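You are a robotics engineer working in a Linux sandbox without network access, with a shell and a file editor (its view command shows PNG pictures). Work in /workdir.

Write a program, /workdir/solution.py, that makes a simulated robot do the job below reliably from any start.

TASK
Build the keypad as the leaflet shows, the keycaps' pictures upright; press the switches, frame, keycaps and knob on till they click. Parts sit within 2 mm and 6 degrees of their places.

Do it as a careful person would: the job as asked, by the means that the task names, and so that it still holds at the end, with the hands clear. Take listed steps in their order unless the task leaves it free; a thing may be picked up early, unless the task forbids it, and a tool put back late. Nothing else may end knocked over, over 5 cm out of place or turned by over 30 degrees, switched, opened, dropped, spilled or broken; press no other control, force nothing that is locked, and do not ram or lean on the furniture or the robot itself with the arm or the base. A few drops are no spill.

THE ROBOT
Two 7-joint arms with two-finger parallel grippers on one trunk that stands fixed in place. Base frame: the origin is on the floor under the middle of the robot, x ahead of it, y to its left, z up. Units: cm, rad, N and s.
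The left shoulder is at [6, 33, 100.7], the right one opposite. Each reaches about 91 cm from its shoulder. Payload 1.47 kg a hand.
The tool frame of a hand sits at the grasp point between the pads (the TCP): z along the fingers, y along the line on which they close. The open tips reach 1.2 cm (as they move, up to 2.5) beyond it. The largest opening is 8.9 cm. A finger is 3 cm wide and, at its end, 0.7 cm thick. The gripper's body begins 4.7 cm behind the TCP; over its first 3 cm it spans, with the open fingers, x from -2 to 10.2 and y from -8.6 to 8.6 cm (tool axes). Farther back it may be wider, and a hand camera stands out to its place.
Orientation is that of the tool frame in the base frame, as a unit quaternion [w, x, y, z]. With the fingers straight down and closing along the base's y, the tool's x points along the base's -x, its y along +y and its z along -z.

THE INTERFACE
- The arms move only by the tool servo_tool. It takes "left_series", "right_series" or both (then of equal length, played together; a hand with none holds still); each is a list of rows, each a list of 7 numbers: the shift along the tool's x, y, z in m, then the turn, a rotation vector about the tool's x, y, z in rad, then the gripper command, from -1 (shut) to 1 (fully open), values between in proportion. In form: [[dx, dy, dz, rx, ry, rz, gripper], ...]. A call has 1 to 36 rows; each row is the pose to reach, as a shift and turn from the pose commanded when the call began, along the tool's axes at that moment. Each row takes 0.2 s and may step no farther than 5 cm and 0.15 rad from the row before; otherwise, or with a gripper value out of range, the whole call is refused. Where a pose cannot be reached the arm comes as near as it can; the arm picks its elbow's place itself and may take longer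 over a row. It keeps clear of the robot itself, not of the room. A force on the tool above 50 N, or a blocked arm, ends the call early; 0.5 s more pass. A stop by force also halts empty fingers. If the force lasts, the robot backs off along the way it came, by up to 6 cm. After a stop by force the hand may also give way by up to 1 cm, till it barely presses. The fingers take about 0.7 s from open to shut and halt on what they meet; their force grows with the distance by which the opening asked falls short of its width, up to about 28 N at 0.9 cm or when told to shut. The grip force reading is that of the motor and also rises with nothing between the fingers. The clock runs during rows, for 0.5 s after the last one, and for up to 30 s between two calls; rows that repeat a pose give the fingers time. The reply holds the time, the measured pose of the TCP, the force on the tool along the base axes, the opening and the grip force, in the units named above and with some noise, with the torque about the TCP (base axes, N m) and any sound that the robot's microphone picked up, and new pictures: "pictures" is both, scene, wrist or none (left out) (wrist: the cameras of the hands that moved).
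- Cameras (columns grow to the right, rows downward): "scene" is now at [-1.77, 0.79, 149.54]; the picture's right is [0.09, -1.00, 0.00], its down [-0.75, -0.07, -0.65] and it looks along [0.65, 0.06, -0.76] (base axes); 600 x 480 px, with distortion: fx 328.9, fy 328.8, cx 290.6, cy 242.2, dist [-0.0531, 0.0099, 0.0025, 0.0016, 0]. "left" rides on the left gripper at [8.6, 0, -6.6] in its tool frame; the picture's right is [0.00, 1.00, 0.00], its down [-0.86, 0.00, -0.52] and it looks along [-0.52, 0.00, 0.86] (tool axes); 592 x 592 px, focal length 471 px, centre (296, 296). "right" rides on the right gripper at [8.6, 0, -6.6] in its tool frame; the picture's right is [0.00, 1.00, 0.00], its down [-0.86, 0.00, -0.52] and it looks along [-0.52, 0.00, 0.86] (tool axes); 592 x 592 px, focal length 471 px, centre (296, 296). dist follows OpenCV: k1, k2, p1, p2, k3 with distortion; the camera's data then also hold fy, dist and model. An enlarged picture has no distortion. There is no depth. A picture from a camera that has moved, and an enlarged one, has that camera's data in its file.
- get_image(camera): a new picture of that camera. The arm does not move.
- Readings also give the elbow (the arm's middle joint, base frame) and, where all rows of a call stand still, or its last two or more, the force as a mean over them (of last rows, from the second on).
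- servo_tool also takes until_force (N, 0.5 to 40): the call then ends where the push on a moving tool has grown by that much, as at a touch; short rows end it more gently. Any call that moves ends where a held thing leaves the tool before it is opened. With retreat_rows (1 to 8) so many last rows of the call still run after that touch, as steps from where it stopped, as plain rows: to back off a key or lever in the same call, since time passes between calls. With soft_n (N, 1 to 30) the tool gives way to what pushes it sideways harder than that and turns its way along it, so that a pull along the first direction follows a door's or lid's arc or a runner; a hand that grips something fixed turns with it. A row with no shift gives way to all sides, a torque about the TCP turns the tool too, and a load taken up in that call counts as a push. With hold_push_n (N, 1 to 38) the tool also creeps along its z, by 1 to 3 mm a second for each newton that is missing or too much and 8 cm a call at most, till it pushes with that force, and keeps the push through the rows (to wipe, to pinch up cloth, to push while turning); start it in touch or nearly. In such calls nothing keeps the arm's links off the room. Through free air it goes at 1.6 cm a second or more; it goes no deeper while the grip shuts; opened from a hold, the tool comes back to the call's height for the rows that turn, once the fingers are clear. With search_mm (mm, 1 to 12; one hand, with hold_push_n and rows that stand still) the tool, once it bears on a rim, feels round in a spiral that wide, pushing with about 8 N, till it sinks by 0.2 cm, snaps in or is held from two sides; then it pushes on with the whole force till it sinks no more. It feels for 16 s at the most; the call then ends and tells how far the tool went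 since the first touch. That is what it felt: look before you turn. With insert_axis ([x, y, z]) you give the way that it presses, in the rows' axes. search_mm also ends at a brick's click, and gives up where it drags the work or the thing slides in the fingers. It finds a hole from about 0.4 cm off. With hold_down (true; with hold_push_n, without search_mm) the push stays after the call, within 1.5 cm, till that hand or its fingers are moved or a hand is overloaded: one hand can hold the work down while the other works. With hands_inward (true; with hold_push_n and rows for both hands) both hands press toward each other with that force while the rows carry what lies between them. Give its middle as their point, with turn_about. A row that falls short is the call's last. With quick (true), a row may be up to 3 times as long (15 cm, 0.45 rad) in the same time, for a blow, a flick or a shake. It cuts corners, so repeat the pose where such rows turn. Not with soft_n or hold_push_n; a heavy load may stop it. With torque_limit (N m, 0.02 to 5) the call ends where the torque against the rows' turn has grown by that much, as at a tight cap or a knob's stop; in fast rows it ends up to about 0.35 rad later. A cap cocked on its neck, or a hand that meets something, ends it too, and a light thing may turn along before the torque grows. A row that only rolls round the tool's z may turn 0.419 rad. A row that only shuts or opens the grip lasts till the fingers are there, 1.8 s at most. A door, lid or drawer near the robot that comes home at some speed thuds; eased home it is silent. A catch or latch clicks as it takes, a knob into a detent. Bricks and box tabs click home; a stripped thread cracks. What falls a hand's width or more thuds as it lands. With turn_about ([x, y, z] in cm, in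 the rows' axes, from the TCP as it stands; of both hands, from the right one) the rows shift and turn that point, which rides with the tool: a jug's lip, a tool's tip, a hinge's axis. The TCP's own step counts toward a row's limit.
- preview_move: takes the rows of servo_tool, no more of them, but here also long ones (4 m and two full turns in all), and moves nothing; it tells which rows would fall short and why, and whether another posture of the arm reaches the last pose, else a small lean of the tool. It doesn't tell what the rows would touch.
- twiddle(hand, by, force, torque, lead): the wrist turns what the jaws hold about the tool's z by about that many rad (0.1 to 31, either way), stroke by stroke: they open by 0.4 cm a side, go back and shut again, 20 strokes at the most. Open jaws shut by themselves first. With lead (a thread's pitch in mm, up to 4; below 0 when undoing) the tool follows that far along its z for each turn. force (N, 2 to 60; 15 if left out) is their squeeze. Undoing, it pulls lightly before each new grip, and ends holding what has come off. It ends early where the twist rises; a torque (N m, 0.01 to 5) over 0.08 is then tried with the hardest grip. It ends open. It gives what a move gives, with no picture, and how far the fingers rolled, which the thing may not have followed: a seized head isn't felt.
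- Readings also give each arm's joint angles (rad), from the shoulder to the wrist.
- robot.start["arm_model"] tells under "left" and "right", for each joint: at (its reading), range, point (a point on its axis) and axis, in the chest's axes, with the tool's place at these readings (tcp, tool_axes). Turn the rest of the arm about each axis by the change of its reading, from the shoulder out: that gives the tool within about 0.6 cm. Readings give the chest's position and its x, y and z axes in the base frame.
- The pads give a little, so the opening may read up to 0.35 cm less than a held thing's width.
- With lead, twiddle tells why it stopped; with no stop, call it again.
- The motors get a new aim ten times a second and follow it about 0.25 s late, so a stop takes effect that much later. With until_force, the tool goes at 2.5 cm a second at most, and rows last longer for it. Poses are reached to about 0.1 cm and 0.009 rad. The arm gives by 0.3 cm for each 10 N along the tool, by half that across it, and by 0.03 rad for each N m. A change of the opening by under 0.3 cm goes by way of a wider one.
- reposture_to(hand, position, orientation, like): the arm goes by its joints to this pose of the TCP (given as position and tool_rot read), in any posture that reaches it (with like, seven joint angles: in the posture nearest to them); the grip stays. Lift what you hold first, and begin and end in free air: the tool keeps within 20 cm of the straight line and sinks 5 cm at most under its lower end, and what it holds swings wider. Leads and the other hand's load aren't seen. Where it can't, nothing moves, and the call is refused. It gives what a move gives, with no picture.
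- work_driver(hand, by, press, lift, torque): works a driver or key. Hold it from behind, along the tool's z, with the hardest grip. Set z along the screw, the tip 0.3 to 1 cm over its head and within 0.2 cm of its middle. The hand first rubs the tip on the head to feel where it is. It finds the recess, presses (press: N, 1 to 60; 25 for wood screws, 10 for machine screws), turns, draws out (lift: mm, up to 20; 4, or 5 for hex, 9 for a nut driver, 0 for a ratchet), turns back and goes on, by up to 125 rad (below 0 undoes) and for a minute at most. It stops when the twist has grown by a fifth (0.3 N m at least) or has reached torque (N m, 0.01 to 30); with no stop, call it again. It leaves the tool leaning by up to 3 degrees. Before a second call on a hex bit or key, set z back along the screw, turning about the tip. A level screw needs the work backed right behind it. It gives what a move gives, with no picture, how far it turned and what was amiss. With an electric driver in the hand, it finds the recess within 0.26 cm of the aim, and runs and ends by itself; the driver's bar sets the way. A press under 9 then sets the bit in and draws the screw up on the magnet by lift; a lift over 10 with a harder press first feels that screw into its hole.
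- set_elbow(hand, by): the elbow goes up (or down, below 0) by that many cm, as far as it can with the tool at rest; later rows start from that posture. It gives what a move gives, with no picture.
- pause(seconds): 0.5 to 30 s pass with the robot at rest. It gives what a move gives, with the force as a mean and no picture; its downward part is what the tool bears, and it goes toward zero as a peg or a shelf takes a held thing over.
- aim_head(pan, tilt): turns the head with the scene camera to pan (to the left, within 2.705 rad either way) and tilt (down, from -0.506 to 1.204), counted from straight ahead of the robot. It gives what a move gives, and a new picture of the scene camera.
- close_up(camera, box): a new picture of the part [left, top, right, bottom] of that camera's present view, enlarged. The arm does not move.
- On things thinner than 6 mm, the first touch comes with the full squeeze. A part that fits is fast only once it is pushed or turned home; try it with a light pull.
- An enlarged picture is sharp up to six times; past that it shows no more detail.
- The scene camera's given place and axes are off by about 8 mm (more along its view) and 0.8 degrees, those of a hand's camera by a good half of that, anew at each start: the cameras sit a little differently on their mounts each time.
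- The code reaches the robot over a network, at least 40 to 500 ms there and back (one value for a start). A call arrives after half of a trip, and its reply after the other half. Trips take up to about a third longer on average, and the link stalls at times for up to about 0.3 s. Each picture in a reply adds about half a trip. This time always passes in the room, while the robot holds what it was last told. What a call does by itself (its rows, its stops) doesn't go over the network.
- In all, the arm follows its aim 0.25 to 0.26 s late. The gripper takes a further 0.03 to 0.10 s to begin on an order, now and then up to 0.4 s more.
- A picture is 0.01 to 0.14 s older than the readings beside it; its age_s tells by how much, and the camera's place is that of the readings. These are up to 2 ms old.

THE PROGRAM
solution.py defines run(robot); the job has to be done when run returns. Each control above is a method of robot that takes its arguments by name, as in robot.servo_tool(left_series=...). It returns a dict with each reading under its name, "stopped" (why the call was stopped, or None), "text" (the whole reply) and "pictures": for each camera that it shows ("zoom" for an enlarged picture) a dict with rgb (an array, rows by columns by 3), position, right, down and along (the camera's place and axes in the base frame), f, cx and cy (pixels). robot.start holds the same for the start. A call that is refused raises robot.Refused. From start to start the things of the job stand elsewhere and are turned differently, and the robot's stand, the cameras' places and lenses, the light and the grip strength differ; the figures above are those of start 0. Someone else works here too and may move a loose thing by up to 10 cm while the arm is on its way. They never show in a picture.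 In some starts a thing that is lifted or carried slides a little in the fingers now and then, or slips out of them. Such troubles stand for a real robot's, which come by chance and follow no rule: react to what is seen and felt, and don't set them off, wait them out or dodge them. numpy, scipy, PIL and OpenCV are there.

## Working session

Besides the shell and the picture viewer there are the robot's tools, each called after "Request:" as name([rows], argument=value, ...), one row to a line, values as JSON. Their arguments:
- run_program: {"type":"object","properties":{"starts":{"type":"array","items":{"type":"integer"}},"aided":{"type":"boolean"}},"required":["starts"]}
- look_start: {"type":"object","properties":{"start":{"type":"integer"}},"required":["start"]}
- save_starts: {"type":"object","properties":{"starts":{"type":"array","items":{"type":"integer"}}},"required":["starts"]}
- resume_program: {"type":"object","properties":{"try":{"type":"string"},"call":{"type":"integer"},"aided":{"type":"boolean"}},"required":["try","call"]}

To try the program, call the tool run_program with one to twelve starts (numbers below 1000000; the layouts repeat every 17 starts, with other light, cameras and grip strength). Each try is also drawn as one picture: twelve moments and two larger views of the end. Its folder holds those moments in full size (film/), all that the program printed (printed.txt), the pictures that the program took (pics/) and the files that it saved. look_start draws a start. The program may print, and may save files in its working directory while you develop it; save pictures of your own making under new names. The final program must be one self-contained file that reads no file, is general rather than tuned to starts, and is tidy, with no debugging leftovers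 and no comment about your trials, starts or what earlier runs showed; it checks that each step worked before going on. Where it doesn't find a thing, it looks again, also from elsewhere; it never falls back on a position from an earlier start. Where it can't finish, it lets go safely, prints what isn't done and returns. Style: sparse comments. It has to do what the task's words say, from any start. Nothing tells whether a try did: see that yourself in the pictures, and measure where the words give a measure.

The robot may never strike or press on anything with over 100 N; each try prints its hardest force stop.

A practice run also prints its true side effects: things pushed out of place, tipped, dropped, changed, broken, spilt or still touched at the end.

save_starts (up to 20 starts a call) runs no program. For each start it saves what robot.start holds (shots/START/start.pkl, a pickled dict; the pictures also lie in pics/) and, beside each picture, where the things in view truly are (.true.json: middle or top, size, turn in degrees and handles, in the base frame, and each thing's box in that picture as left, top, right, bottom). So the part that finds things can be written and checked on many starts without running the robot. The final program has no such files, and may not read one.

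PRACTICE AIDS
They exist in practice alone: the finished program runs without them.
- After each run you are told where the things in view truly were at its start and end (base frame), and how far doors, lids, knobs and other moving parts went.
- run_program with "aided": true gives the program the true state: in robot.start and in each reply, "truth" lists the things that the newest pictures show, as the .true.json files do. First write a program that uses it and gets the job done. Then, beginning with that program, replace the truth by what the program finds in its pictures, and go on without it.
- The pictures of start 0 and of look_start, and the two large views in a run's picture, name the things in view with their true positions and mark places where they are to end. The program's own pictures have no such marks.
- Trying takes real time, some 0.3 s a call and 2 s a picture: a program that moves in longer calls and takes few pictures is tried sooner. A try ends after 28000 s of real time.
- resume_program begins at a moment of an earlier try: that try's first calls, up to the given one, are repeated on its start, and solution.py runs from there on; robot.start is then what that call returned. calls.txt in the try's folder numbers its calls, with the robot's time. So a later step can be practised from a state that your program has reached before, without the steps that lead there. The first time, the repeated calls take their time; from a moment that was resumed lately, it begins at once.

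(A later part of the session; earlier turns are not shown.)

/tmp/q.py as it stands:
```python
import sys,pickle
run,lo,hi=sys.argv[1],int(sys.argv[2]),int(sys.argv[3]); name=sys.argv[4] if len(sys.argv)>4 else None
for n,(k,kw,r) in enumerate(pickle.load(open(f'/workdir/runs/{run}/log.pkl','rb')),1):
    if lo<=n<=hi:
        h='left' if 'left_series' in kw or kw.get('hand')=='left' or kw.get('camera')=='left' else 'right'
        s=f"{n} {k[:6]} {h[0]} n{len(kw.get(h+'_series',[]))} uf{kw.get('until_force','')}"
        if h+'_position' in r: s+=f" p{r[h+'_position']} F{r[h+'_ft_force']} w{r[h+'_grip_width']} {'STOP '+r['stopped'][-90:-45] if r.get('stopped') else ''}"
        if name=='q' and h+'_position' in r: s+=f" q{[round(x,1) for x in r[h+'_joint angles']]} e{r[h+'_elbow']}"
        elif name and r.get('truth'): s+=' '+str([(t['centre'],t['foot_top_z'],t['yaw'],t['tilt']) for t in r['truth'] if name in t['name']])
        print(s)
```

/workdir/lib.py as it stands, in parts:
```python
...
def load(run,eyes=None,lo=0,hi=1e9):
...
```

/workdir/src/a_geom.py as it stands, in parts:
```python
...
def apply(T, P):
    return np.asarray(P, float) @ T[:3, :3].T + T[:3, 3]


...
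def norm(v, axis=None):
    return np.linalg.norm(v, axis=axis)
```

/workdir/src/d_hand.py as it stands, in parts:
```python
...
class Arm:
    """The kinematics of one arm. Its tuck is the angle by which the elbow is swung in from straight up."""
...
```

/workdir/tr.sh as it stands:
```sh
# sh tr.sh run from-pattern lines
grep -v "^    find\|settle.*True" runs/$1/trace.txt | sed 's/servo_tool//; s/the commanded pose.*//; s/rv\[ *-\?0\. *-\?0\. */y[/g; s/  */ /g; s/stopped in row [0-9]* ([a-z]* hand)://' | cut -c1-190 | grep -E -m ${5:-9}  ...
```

View /workdir/v/a.png

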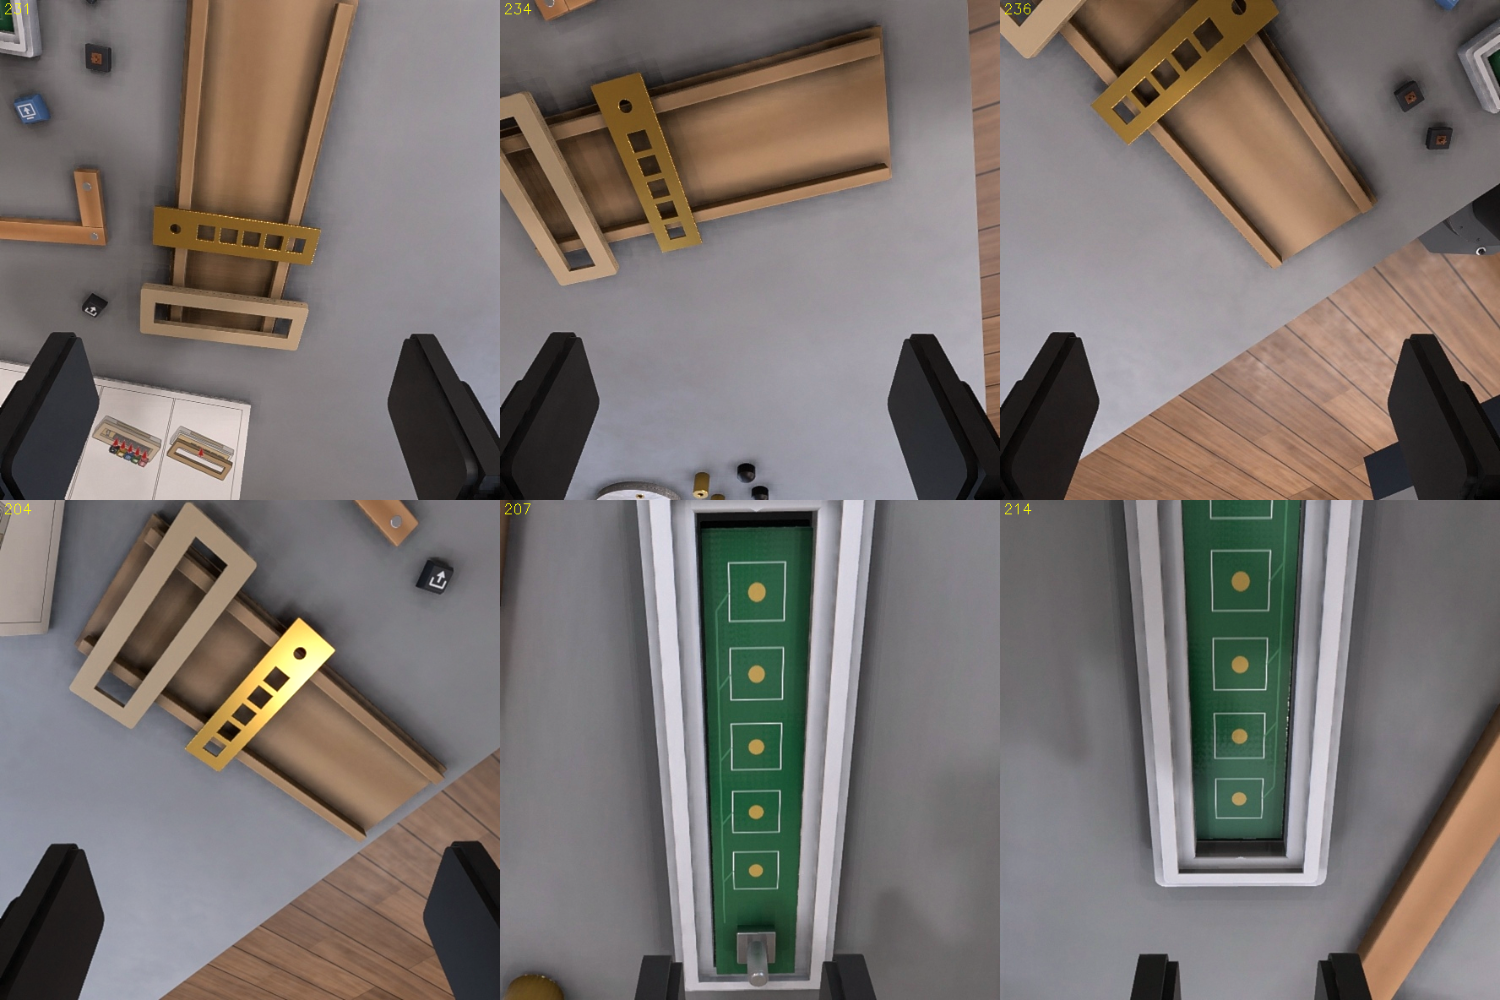

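```bash
cd /workdir && sh tr.sh 025_start105 "not gripped" 4 8 1; echo; sh tr.sh 025_start105 "install camera" 26 0 1; grep -n "ELBOW" runs/025_start1*/trace.txt | cut -d: -f1 | uniq -c; grep -n "blocked" runs/025_start105/trace.txt | head -2 | cut -c1-200
```

```text
 fit sight [ 0.11 0.02 -0. ]y[1.4] 0.71
 fit see_keypad [-0.02 0.01 0. ]y[-0.1] 0.8
 fit sight [-0.01 -0.01 0. ]y[-0.] 0.79
 line_up 243 -> ([ 55.76 -34.22 76.27]rv[-151.8 -96.8 -0. ],[[0.58 0.02 3.07]])
 # 244 uf18 z4.27 F[-0.9, -0.7, 1.3] M[-0.02, 0.03, 0.0] w1.56 / heard: snap
== cp 247 t 427.8 install switch
 refit 251 -> ([ 43.99 -60.6 72. ]y[-104.7],0.941)
 confirm 251 switch [ 43.99 -60.5 72. ]y[-104.6] -> None
 take 258 TROUBLE the switch is not gripped as it should be
== cp 261 t 450.1 g switch
 recognise 278 -> (switch,switch78,[ 57.98 -25.96 72. ]y[53.6],0.089)
 recognise 279 -> (switch,switch135,[ 60.38 -36.84 72. ]y[-135.1],0.026)
 recognise 281 -> (switch,switch,[ 42.25 -53.85 72. ]y[77.8],0.938)

== cp 388 t 679.4 install camera
 confirm 394 camera [ 25.04 -57.39 72. ]y[142.6] -> None
 take 397 camera 1.923 R [ 25.04 -57.39 72. ]y[142.6] G(w1.85,l0.70) -> None
 free_place 397 G(w1.85,l0.70) 3.399 -> [ 66.25 -45.67 74.85]rv[ 3.4 -139.9 1.2]
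 # 401 right hand out of reach, approached as far as the arm can: row 3 (row 3: the arm is stretched; short by 1.3 cm and 0.0 rad) / ELBOW [35.43, -36.61, 101.07]
 lower 401 TROUBLE the right hand did not get through (None)
 # 402 ELBOW [35.74, -36.56, 100.84]
 # 403 ELBOW [35.16, -37.01, 101.16]
 lower 409 [ 25.45 -57.8 74.85]rv[ -45.2 -133.7 -16.5] -> 0.062
== cp 412 t 729.9 install camera
 confirm 415 camera [ 25.05 -57.49 72. ]y[142.6] -> None
 take 419 camera 1.923 R [ 25.05 -57.49 72. ]y[142.6] G(w1.85,l0.70) -> None
 free_place 419 G(w1.85,l0.70) 3.399 -> [ 66.25 -45.67 74.87]rv[ 3.3 -139.9 1.2]
 # 423 right hand out of reach, approached as far as the arm can: row 3 (row 3: the arm is stretched; short by 1.4 cm and 0.0 rad) / ELBOW [35.54, -37.12, 100.44]
 lower 423 TROUBLE the right hand did not get through (None)
 # 424 ELBOW [35.62, -37.25, 100.51]
 # 425 ELBOW [35.28, -37.02, 101.07]
 # 426 ELBOW [35.64, -37.01, 102.17]
 # 427 reposture_to ELBOW [35.57, -34.43, 104.21]
 # 428 ELBOW [35.42, -31.11, 106.35]
 # 433 ELBOW [31.58, -31.13, 115.4]
 lower 433 [ 25.4 -57.74 74.87]rv[ -45.2 -133.7 -16.5] -> 0.030
 # 434 ELBOW [32.04, -31.32, 114.92]
 # 435 ELBOW [31.88, -31.17, 115.57]
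== cp 436 t 772.1 install camera
 confirm 439 camera [ 25.02 -57.45 72. ]y[142.6] -> None
 # 441 ELBOW [31.67, -31.41, 115.47]
      3 runs/025_start102/trace.txt
      2 runs/025_start103/trace.txt
      3 runs/025_start104/trace.txt
    193 runs/025_start105/trace.txt
      4 runs/025_start106/trace.txt
      2 runs/025_start107/trace.txt
      3 runs/025_start108/trace.txt
      4 runs/025_start109/trace.txt
      2 runs/025_start110/trace.txt
      2 runs/025_start111/trace.txt
      2 runs/025_start114/trace.txt
      1 runs/025_start115/trace.txt
381:      # 613 reposture_to the right forearm leant on something, up to 65 N / stopped (right hand): the arm was blocked (forearm on something outside); the commanded pose is now the measured one / E
382:  take 613 TROUBLE the right arm is blocked (stopped (right hand): the arm was blocked (forearm on something outside); the commanded pose is now the measured one)
```

```bash
cd /workdir && python3 /tmp/q.py 025_start105 251 259 "key switch" | cut -c1-260; python3 /tmp/q.py 025_start105 388 403 q | cut -c1-200; python3 /tmp/q.py 025_start105 606 614 q | cut -c1-200;  grep -h "ELBOW" runs/025_start10[2-46-9]/trace.txt | cut -c1-100 | head -24
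```

```text
251 close_ r n0 uf [([37.3, -48.1, 72.8], [72.0, 73.6], 138.0, 0), ([56.0, -33.6, 74.0], [73.2, 74.8], 155.0, 0), ([56.8, -31.9, 74.0], [73.2, 74.9], 156.0, 0), ([40.4, -50.2, 72.8], [72.0, 73.6], -107.0, 0), ([44.0, -60.6, 72.8], [72.0, 73.6], -15.0, 0)]
252 servo_ r n4 uf p[43.82, -61.32, 76.95] F[0.1, 0.3, -0.7] w2.95  [([37.3, -48.1, 72.8], [72.0, 73.6], 138.0, 0), ([56.0, -33.6, 74.0], [73.2, 74.8], 155.0, 0), ([56.8, -31.9, 74.0], [73.2, 74.9], 156.0, 0), ([40.4, -50.2, 72.8], [72.0, 73.6], -107.0, 0), ([
253 servo_ r n10 uf4 p[43.87, -61.18, 75.12] F[0.0, 0.2, 0.2] w2.95  [([37.3, -48.1, 72.8], [72.0, 73.6], 138.0, 0), ([56.0, -33.6, 74.0], [73.2, 74.8], 155.0, 0), ([56.8, -31.9, 74.0], [73.2, 74.9], 156.0, 0), ([40.4, -50.2, 72.8], [72.0, 73.6], -107.0, 0), (
254 servo_ r n3 uf p[43.8, -61.26, 75.15] F[-0.7, 0.4, 0.1] w2.95  [([37.3, -48.1, 72.8], [72.0, 73.6], 138.0, 0), ([56.0, -33.6, 74.0], [73.2, 74.8], 155.0, 0), ([56.8, -31.9, 74.0], [73.2, 74.9], 156.0, 0), ([40.4, -50.2, 72.8], [72.0, 73.6], -107.0, 0), ([4
255 servo_ r n4 uf p[43.78, -61.24, 75.15] F[0.5, 0.4, -1.1] w0.74  [([37.3, -48.1, 72.8], [72.0, 73.6], 138.0, 0), ([56.0, -33.6, 74.0], [73.2, 74.8], 155.0, 0), ([56.8, -31.9, 74.0], [73.2, 74.9], 156.0, 0), ([40.4, -50.2, 72.8], [72.0, 73.6], -107.0, 0), ([
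256 servo_ r n4 uf p[43.78, -61.24, 75.15] F[-0.1, 0.5, 0.8] w2.95  [([37.3, -48.1, 72.8], [72.0, 73.6], 138.0, 0), ([56.0, -33.6, 74.0], [73.2, 74.8], 155.0, 0), ([56.8, -31.9, 74.0], [73.2, 74.9], 156.0, 0), ([40.4, -50.2, 72.8], [72.0, 73.6], -107.0, 0), ([
257 servo_ r n4 uf p[43.82, -61.26, 75.75] F[-0.3, -0.6, 0.2] w2.95  [([37.3, -48.1, 72.8], [72.0, 73.6], 138.0, 0), ([56.0, -33.6, 74.0], [73.2, 74.8], 155.0, 0), ([56.8, -31.9, 74.0], [73.2, 74.9], 156.0, 0), ([40.4, -50.2, 72.8], [72.0, 73.6], -107.0, 0), (
258 servo_ r n6 uf p[43.7, -61.17, 79.59] F[0.9, 0.2, -0.4] w2.95  [([37.3, -48.1, 72.8], [72.0, 73.6], 138.0, 0), ([56.0, -33.6, 74.0], [73.2, 74.8], 155.0, 0), ([56.8, -31.9, 74.0], [73.2, 74.9], 156.0, 0), ([40.4, -50.2, 72.8], [72.0, 73.6], -107.0, 0), ([4
259 servo_ r n4 uf p[43.7, -61.17, 79.59] F[-0.4, 0.0, 0.1] w2.95  [([37.3, -48.1, 72.8], [72.0, 73.6], 138.0, 0), ([56.0, -33.6, 74.0], [73.2, 74.8], 155.0, 0), ([56.8, -31.9, 74.0], [73.2, 74.9], 156.0, 0), ([40.4, -50.2, 72.8], [72.0, 73.6], -107.0, 0), ([4
388 servo_ r n6 uf p[56.39, -32.37, 81.8] F[-0.2, -0.6, 0.1] w2.76  q[1.1, 0.9, -1.3, 2.0, 1.0, 1.1, -1.8] e[20.6, -13.74, 117.96]
389 servo_ r n3 uf p[56.48, -32.44, 83.06] F[0.0, 0.4, -0.6] w3.24  q[1.2, 0.9, -1.3, 2.0, 1.0, 1.1, -1.8] e[20.28, -13.73, 118.64]
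390 repost r n0 uf p[56.47, -32.4, 83.02] F[-0.2, -0.8, 0.3] w3.24  q[1.0, 0.6, -1.1, 2.0, 0.6, 0.9, -1.6] e[19.76, -20.81, 124.13]
391 servo_ r n24 uf p[40.76, -45.75, 82.86] F[0.5, -0.1, 0.2] w3.24  q[0.9, 0.9, -1.5, 2.1, 0.9, 1.5, 0.6] e[24.93, -18.12, 117.94]
392 servo_ r n20 uf p[28.77, -55.65, 82.96] F[-0.2, -0.4, -0.1] w3.24  q[0.5, 1.4, -1.6, 2.0, 0.9, 1.9, 2.2] e[34.07, -24.73, 105.72]
393 servo_ r n5 uf p[25.52, -57.82, 78.85] F[0.2, -0.2, 0.7] w3.24  q[0.4, 1.5, -1.5, 2.1, 0.9, 1.8, 2.1] e[34.71, -26.0, 103.98]
394 close_ r n0 uf []
395 servo_ r n4 uf p[25.57, -57.81, 76.66] F[0.5, -0.3, -0.1] w3.24  q[0.4, 1.5, -1.5, 2.1, 1.0, 1.8, 2.1] e[34.84, -25.84, 102.95]
396 servo_ r n10 uf4 p[25.45, -57.78, 74.85] F[-0.8, 0.5, 0.7] w3.24 STOP  as was asked; the commanded pose now lies on q[0.4, 1.5, -1.4, 2.1, 1.0, 1.8, 2.1] e[34.99, -25.97, 102.37]
397 servo_ r n4 uf p[25.46, -57.8, 74.89] F[-0.7, -1.0, 1.2] w1.8  q[0.4, 1.5, -1.4, 2.1, 1.0, 1.8, 2.1] e[34.99, -25.97, 102.37]
398 servo_ r n6 uf p[25.48, -57.88, 77.25] F[-0.3, 0.3, 0.7] w1.8  q[0.4, 1.5, -1.5, 2.1, 0.9, 1.8, 2.1] e[34.8, -26.31, 103.48]
399 servo_ r n5 uf p[28.92, -55.76, 77.24] F[0.0, 0.5, -0.2] w1.8  q[0.5, 1.4, -1.5, 2.0, 1.0, 1.9, 2.2] e[34.51, -24.39, 103.72]
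400 servo_ r n17 uf p[58.44, -43.66, 77.8] F[0.0, 0.2, 0.4] w1.8  q[0.3, 1.5, -1.3, 0.8, 0.9, 2.1, 2.5] e[35.5, -29.39, 102.66]
401 servo_ r n8 uf p[60.13, -44.24, 77.86] F[0.4, 0.5, 0.3] w1.8  q[0.0, 1.5, -1.0, 0.4, 0.7, 2.1, 2.7] e[35.43, -36.61, 101.07]
402 servo_ r n3 uf p[60.04, -44.31, 77.81] F[-0.1, 0.1, -0.3] w1.8  q[0.0, 1.5, -1.0, 0.4, 0.7, 2.1, 2.7] e[35.74, -36.56, 100.84]
403 servo_ r n3 uf p[60.06, -44.23, 78.35] F[0.0, -0.3, 0.0] w1.8  q[0.0, 1.5, -0.9, 0.4, 0.7, 2.1, 2.7] e[35.16, -37.01, 101.16]
606 servo_ r n12 uf2.5 p[25.53, -57.91, 74.9] F[-0.1, -0.2, 1.0] w1.82 STOP  as was asked; the commanded pose now lies on q[0.3, 1.1, -1.2, 2.1, 0.7, 1.5, 2.4] e[32.83, -30.15, 113.51]
607 servo_ r n4 uf p[25.53, -57.91, 74.9] F[-0.1, 0.4, 0.5] w3.24  q[0.3, 1.1, -1.2, 2.1, 0.7, 1.5, 2.4] e[32.83, -30.15, 113.51]
608 servo_ r n4 uf p[25.58, -57.88, 75.49] F[-0.1, -0.5, 0.4] w3.24  q[0.3, 1.0, -1.2, 2.1, 0.7, 1.5, 2.4] e[32.47, -30.1, 113.66]
609 servo_ r n6 uf p[25.59, -57.84, 79.5] F[-0.3, -0.6, 0.0] w3.24  q[0.3, 1.0, -1.3, 2.1, 0.6, 1.5, 2.4] e[31.2, -29.45, 115.82]
610 servo_ r n4 uf p[29.15, -56.06, 83.04] F[0.3, -0.3, 0.0] w3.24  q[0.4, 0.9, -1.3, 2.1, 0.6, 1.7, 2.5] e[30.42, -27.95, 117.35]
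611 repost r n0 uf p[29.07, -55.98, 82.98] F[0.4, -0.4, 0.0] w3.24  q[0.5, 1.3, -1.5, 2.0, 0.8, 1.9, 2.2] e[33.59, -24.91, 108.62]
612 repost r n0 uf p[29.01, -56.56, 83.21] F[0.7, 0.1, 0.0] w3.24  q[0.4, 0.9, -1.5, 2.3, 0.9, 1.7, 2.9] e[29.28, -28.76, 118.89]
613 repost r n0 uf p[30.68, -46.72, 84.2] F[-0.4, -0.4, -0.3] w3.24 STOP arm was blocked (forearm on something outside q[-1.5, 1.0, 1.2, 1.9, 2.7, -1.3, 1.7] e[12.24, -57.93, 115.62]
614 servo_ r n4 uf p[30.69, -46.72, 84.21] F[0.9, 0.6, 0.0] w3.24  q[-1.5, 1.0, 1.2, 1.9, 2.7, -1.3, 1.7] e[12.24, -57.93, 115.62]
      # 1 reposture_to ELBOW [2.67, -35.25, 130.28]
      # 2 reposture_to ELBOW [2.67, -35.25, 130.28]
      # 3 reposture_to ELBOW [2.67, -35.25, 130.28]
      # 1 reposture_to ELBOW [4.92, -44.22, 128.38]
      # 2 reposture_to ELBOW [4.92, -44.22, 128.38]
      # 1 reposture_to ELBOW [0.22, -35.42, 129.97]
      # 2 reposture_to ELBOW [0.22, -35.42, 129.97]
      # 3 reposture_to ELBOW [0.22, -35.42, 129.97]
      # 1 reposture_to ELBOW [13.53, -42.64, 127.96]
      # 2 reposture_to ELBOW [13.53, -42.64, 127.96]
      # 3 reposture_to ELBOW [17.32, -38.07, 127.9]
      # 4 reposture_to ELBOW [19.36, -33.79, 127.21]
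      # 1 reposture_to ELBOW [6.43, -35.62, 130.54]
      # 2 reposture_to ELBOW [6.43, -35.62, 130.54]
      # 1 reposture_to ELBOW [5.41, -35.68, 130.13]
      # 2 reposture_to ELBOW [5.41, -35.68, 130.13]
      # 3 reposture_to ELBOW [5.41, -35.68, 130.13]
      # 1 reposture_to ELBOW [-0.8, -35.49, 129.97]
      # 2 reposture_to ELBOW [-0.8, -35.49, 129.97]
      # 3 reposture_to ELBOW [-0.37, -35.39, 129.68]
      # 4 reposture_to ELBOW [-0.37, -35.39, 129.68]
```

View /workdir/runs/025_start105/film.png

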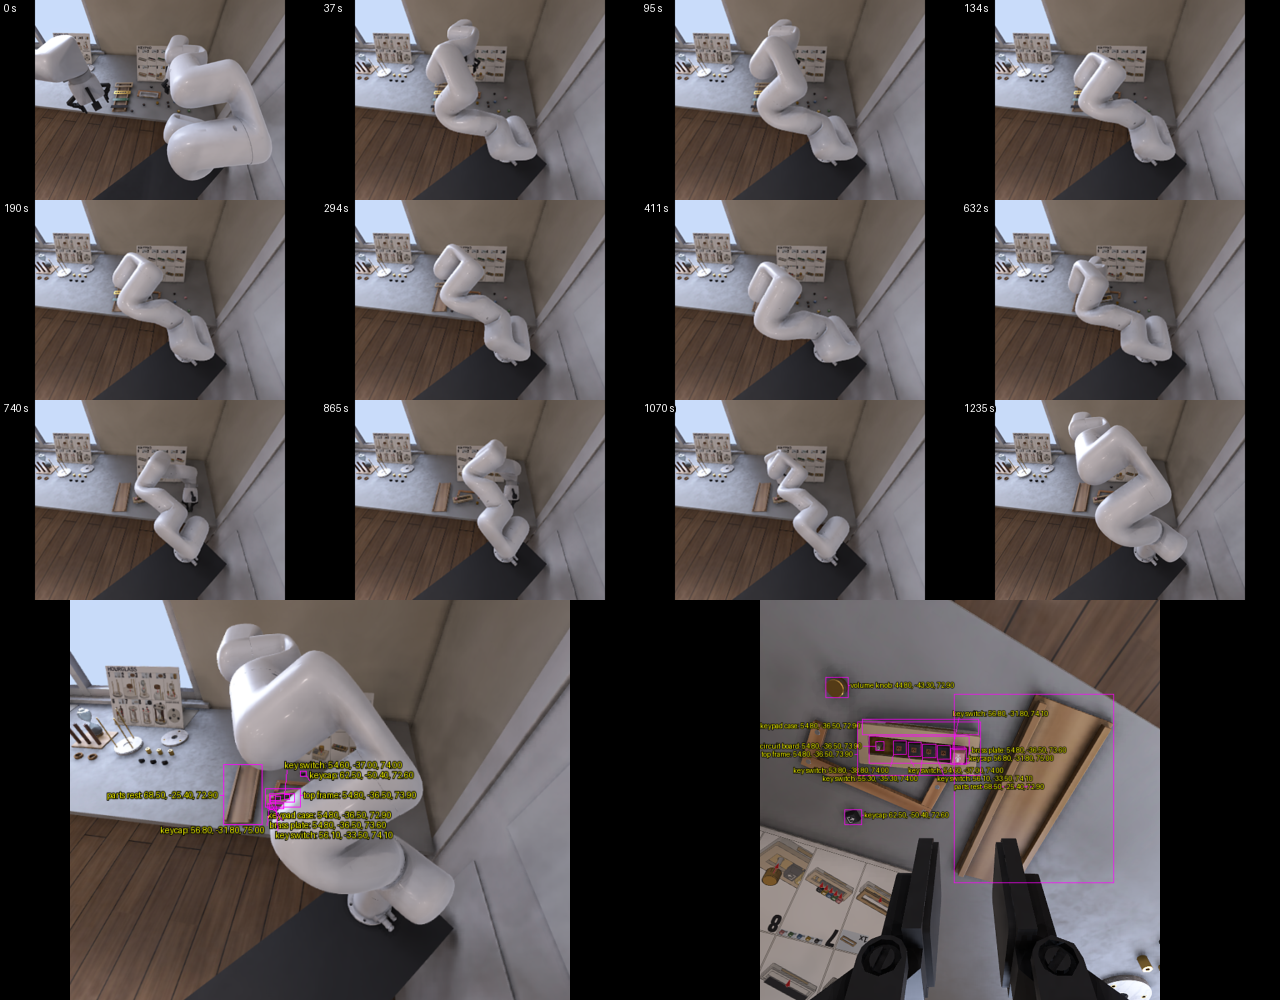

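```bash
cd /workdir && cat > /tmp/t5.py <<'E'
import sys; sys.path.insert(0,'/workdir')
from lib import *
st=pickle.load(open('/workdir/shots/3/start.pkl','rb'))
for h in ('left','right'): print(np.array(st['arm_model'][h]['range']).T)
A=Arm(st,'right')
def pts(q):
    M,out=np.eye(4),[]
    for p,a,d in zip(A.points,A.axes,q-A.zero):
        out.append((apply(M,p)-A.shoulder,M[:3,:3]@a)); R=Rotation.from_rotvec(a*d).as_matrix(); M=M@np.r_[np.c_[R,p-R@p],[[0,0,0,1]]]
    return out,M@A.end
o,T=pts(np.zeros(7))
for p,a in o: print(p,a)
print(T[:3,3]-A.shoulder,T[:3,:3])
for q3 in (0,0.3,2.0,2.2,2.3,2.4,2.5): print(q3,norm(pts(np.array([0,0,0,q3,0,0,0.]))[0][5][0]))
L=pickle.load(open('/workdir/runs/025_start105/log.pkl','rb'))
for n in (611,612,613): print(L[n-1][1])
E
OMP_NUM_THREADS=1 python3 /tmp/t5.py
```

```text
[[-3.054 -2.025 -3.054 -0.052 -3.054 -1.658 -3.054]
 [ 3.054  2.059  3.054  3.159  3.054  3.107  3.054]]
[[-3.054 -2.025 -3.054 -0.052 -3.054 -1.658 -3.054]
 [ 3.054  2.059  3.054  3.159  3.054  3.107  3.054]]
[0. 0. 0.] [0. 0. 1.]
[-0.  0.  0.] [-0.  1.  0.]
[-0.002 -0.003 29.3  ] [ 0. -0.  1.]
[ 5.251 -0.001 29.305] [-0.  1. -0.]
[-2.49  -0.007 63.565] [0. 0. 1.]
[-2.49  -0.007 63.565] [-0.  1. -0.]
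[-10.082  -0.004  73.266] [0. 0. 1.]
[-10.075  -0.005  88.246] [[-1.  0.  0.]
 [-0. -1.  0.]
 [ 0.  0.  1.]]
0 63.61350992262606
0.3 64.81542298919406
2.0 45.364931196073655
2.2 40.54509945152949
2.3 37.986541343053815
2.4 35.338567119579444
2.5 32.609141518791326
{'hand': 'right', 'position': [29.088060213291186, -55.95982024298526, 83.01799999999997], 'orientation': [-0.32390455036644356, 0.30735934992556757, 0.8877383973007111, 0.1119670050649263], 'like': [0.4637794933997773, 1.3273923567507169, -1.5433734946140243, 2.016925534466851, 0.816772153542737, 1.8899066144329988, 2.2174700966702665]}
{'hand': 'right', 'position': [29.033057120017354, -56.57712710655257, 83.21733554182887], 'orientation': [-0.18236349560445242, 0.6270555687821332, 0.7352324290946674, 0.18159885555199737], 'like': [0.4028230167446147, 0.8919250113538956, -1.534612845021136, 2.251188619971416, 0.9156766276807966, 1.6499054833724596, 2.8601843761576067]}
{'hand': 'right', 'position': [29.17559524434779, -55.57864632613958, 83.00100095551235], 'orientation': [-0.1492811187717782, 0.845643063213699, 0.40901554749203495, 0.3087219446793323], 'like': [0.3396460334892257, 0.4918500227077922, -1.5422256900422682, 2.479377239942832, 1.0333532553615936, 1.4378109667449162, 3.0]}
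```

```bash
cd /workdir && sh tr.sh 025_start102 "met something" 9 3 1; sh tr.sh 025_start102 "plate has moved" 7 4 1; echo 104; sh tr.sh 025_start104 "left the tool" 14 3 1; echo 108; sh tr.sh 025_start108 "#.*left the tool" 22 3 2;  echo 114; sh tr.sh 025_start114 "#.*left the tool" 14 3 2
```

```text
== cp 84 t 156.3 place_case case
 refit 87 -> ([62.73 7.65 72. ]y[-56.5],0.950)
 confirm 87 case [62.73 7.63 72. ]y[-56.5] -> None
 take 89 TROUBLE the fingers met something beside the case
== cp 92 t 172.7 g case
 locate 103 case -> None
== cp 103 t 190.9 place_case case
 refit 106 -> ([57.25 11.04 72. ]y[-55.5],0.941)
 confirm 106 case [57.2 11.02 72. ]y[-55.6] -> None
 take 110 case 0.000 L [57.2 11.02 72. ]y[-55.6] G(w1.25,l0.00) -> None
 lower 115 [55.44 4.17 75.16]rv[ 144.2 -107.7 0. ] -> -0.012
 fit see_keypad [0.13 0.1 0. ]y[0.] 0.94
== cp 124 t 229.6 install pad
 feel 204 -4.300 0 0.850 -> 0.020
 feel 209 2.300 0 0.850 -> 0.010
== cp 209 t 361.5 install plate
 refit 213 -> ([69.22 27.64 73.8 ]y[97.3],0.584)
 confirm 213 TROUBLE the plate has moved
 take 213 TROUBLE the plate has moved
== cp 216 t 371.8 install plate
 refit 220 -> ([69.08 28.86 73.8 ]y[-82.7],0.851)
 confirm 220 plate [69.06 28.87 73.8 ]y[-82.7] -> None
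 take 223 plate 0.120 L [69.06 28.87 73.8 ]y[-82.7] G(w3.61,l0.00) -> None
 fit sight [-0.01 0.01 0. ]y[0.2] 0.77
 fit see_keypad [0.03 0.02 0. ]y[-0.1] 0.86
104
 refit 272 -> ([ 52.53 -15.12 72. ]y[-80.7],0.904)
 confirm 272 switch [ 52.49 -15.02 72. ]y[-80.5] -> None
 take 275 switch 0.026 L [ 52.49 -15.02 72. ]y[-80.5] G(w1.56,l0.00) -> None
 # 277  the held thing left the tool; 
== cp 281 t 545.3 g switch
 recognise 301 -> (switch,switch78,[67.33 -5.76 72. ]y[89.5],0.175)
 recognise 304 -> (switch,switch,[54.04 -8.39 72. ]y[12.3],0.975)
 locate 304 switch -> None
== cp 304 t 601.8 install switch
 refit 307 -> ([54.03 -8.33 72. ]y[-77.3],0.881)
 confirm 307 switch [54.04 -8.39 72. ]y[-77.7] -> None
 take 310 switch 0.008 R [54.04 -8.39 72. ]y[-77.7] G(w1.56,l0.00) -> None
 fit sight [ 0.01 -0.02 0. ]y[0.3] 0.86
 fit see_keypad [-0.09 0.03 0. ]y[0.2] 0.97
 fit sight [-0.04 0. 0. ]y[-0.] 0.93
 line_up 318 -> ([57.39 6.42 76.31]rv[-148.1 102.3 -0. ],[[-0.67 0.02 3.11]])
 # 319 uf18 z4.33 F[-0.1, -1.0, 0.9] M[0.01, 0.01, -0.01] w1.56 / heard: snap
== cp 322 t 636.6 install switch
108
== cp 480 t 900.1 install microphone
 confirm 484 microphone [ 68.15 -11.45 72. ]y[-135.4] -> None
 take 487 microphone 0.071 R [ 68.15 -11.45 72. ]y[-135.4] G(w1.85,l0.00) -> None
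 # 489  the held thing left the tool; 
== cp 493 t 922.5 g microphone
 recognise 507 -> (microphone,microphone,[65.83 -7.17 72. ]y[-126.1],0.944)
 locate 507 microphone -> None
== cp 507 t 952.1 install microphone
 confirm 510 microphone [65.83 -7.17 72. ]y[-126.1] -> None
 take 513 microphone 0.053 R [65.83 -7.17 72. ]y[-126.1] G(w1.85,l0.00) -> None
 # 514  the held thing left the tool; 
== cp 518 t 975.5 g microphone
 recognise 532 -> (None,None,None,0.000)
 recognise 534 -> (None,None,None,0.000)
 recognise 536 -> (microphone,microphone105,[66.45 -5.92 72. ]y[27.6],0.799)
 recognise 548 -> (microphone,microphone105,[66.45 -5.94 72. ]y[26.6],0.763)
 examine 548 [66.45 -5.92 72. ] -> None
 locate 548 microphone -> None
== cp 548 t 1040.2 install microphone105
 refit 552 -> ([66.44 -5.9 72. ]y[31.],0.624)
 confirm 552 microphone [66.45 -5.94 72. ]y[26.6] -> None
 take 555 microphone 0.000 R [66.45 -5.94 72. ]y[26.6] G(w1.85,l0.00) -> None
 free_place 555 G(w1.85,l0.00) 0.120 -> [62.59 -7.77 74.63]rv[ 48.1 -173.5 -0. ]
 lower 560 [62.59 -7.77 74.63]rv[ 48.1 -173.5 -0. ] -> -0.041
== cp 563 t 1076.3 install microphone105
 refit 568 -> ([63.24 -7.51 72. ]y[31.5],0.958)
 confirm 568 microphone [63.16 -7.43 72. ]y[31.] -> None
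 take 572 microphone 1.241 R [63.16 -7.43 72. ]y[31.] G(w1.85,l0.20) -> None
 free_place 572 G(w1.85,l1.05) 0 -> [62.01 -6.96 74.74]rv[-142.4 -31.5 -82.5]
 lower 577 [62.01 -6.96 74.74]rv[-142.4 -31.5 -82.5] -> 0.019
 recognise 595 -> (microphone,microphone,[63.05 -6.56 72. ]y[-155.],0.936)
 examine 595 [64.02 -6.03 72.47] -> None
== cp 595 t 1140.9 install microphone
114
 refit 218 -> ([72.38 24.37 73.8 ]y[-89.8],0.851)
 confirm 218 plate [72.29 24.39 73.8 ]y[-89.9] -> None
 take 223 plate 0.073 L [72.29 24.39 73.8 ]y[-89.9] G(w3.61,l0.00) -> None
 # 226  the held thing left the tool; 
== cp 230 t 465.6 g plate
 locate 240 plate -> None
== cp 240 t 483.4 install plate
 refit 244 -> ([64.44 2.93 72. ]y[-94.],0.903)
 confirm 244 plate [64.58 3.02 72. ]y[-93.9] -> None
 take 249 plate 0.018 L [64.58 3.02 72. ]y[-93.9] G(w3.61,l0.00) -> None
 fit sight [ 0.05 -0.02 0. ]y[-0.2] 0.47
 fit see_keypad [0.03 0. 0. ]y[-0.1] 0.92
 line_up 260 -> ([56.52 2.47 75.74]rv[ 124.4 -130.1 -0. ],.)
 feel 271 -5.500 1.571 1.710 -> -0.010
 feel 276 3.200 1.571 1.710 -> 0.000
 truth case(0.0,0.0,z0.0-1.7,y-0,t0) pad(-0.1,-0.0,z0.5-0.7,y-0,t0) board(0.0,0.0,z0.7-3.0,y-0,t0) plate(0.0,0.0,z1.4-1.7,y-0,t0)
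== cp 276 t 565.8 install switch
 refit 285 -> ([ 66.25 -14.26 72. ]y[-145.3],0.950)
--
== cp 570 t 1103.8 install chat
 confirm 574 chat [ 57.79 -18.45 72. ]y[54.9] -> None
 take 579 chat 2.578 R [ 57.79 -18.45 72. ]y[54.9] G(w1.85,l0.00) -> None
 # 581  the held thing left the tool; 
== cp 585 t 1130.9 g chat
 recognise 600 -> (None,None,None,0.000)
 recognise 602 -> (None,None,None,0.000)
 recognise 604 -> (chat,chat105,[ 57.84 -13.99 72. ]y[-154.4],0.791)
 recognise 605 -> (None,None,None,0.000)
 recognise 618 -> (chat,chat105,[ 57.88 -13.97 72. ]y[-154.4],0.730)
 examine 618 [ 57.84 -13.99 72. ] -> None
 locate 618 chat -> None
== cp 618 t 1200.6 install chat105
 refit 622 -> ([ 57.87 -13.99 72. ]y[-155.3],0.939)
 confirm 622 chat [ 57.88 -13.97 72. ]y[-154.4] -> None
 take 625 chat 0.400 R [ 57.88 -13.97 72. ]y[-154.4] G(w1.85,l0.20) -> None
 free_place 625 G(w1.85,l1.05) 0 -> [62.34 -8. 74.74]rv[-143.1 -30.3 -82.9]
 lower 633 [62.34 -8. 74.74]rv[-143.1 -30.3 -82.9] -> -0.005
```

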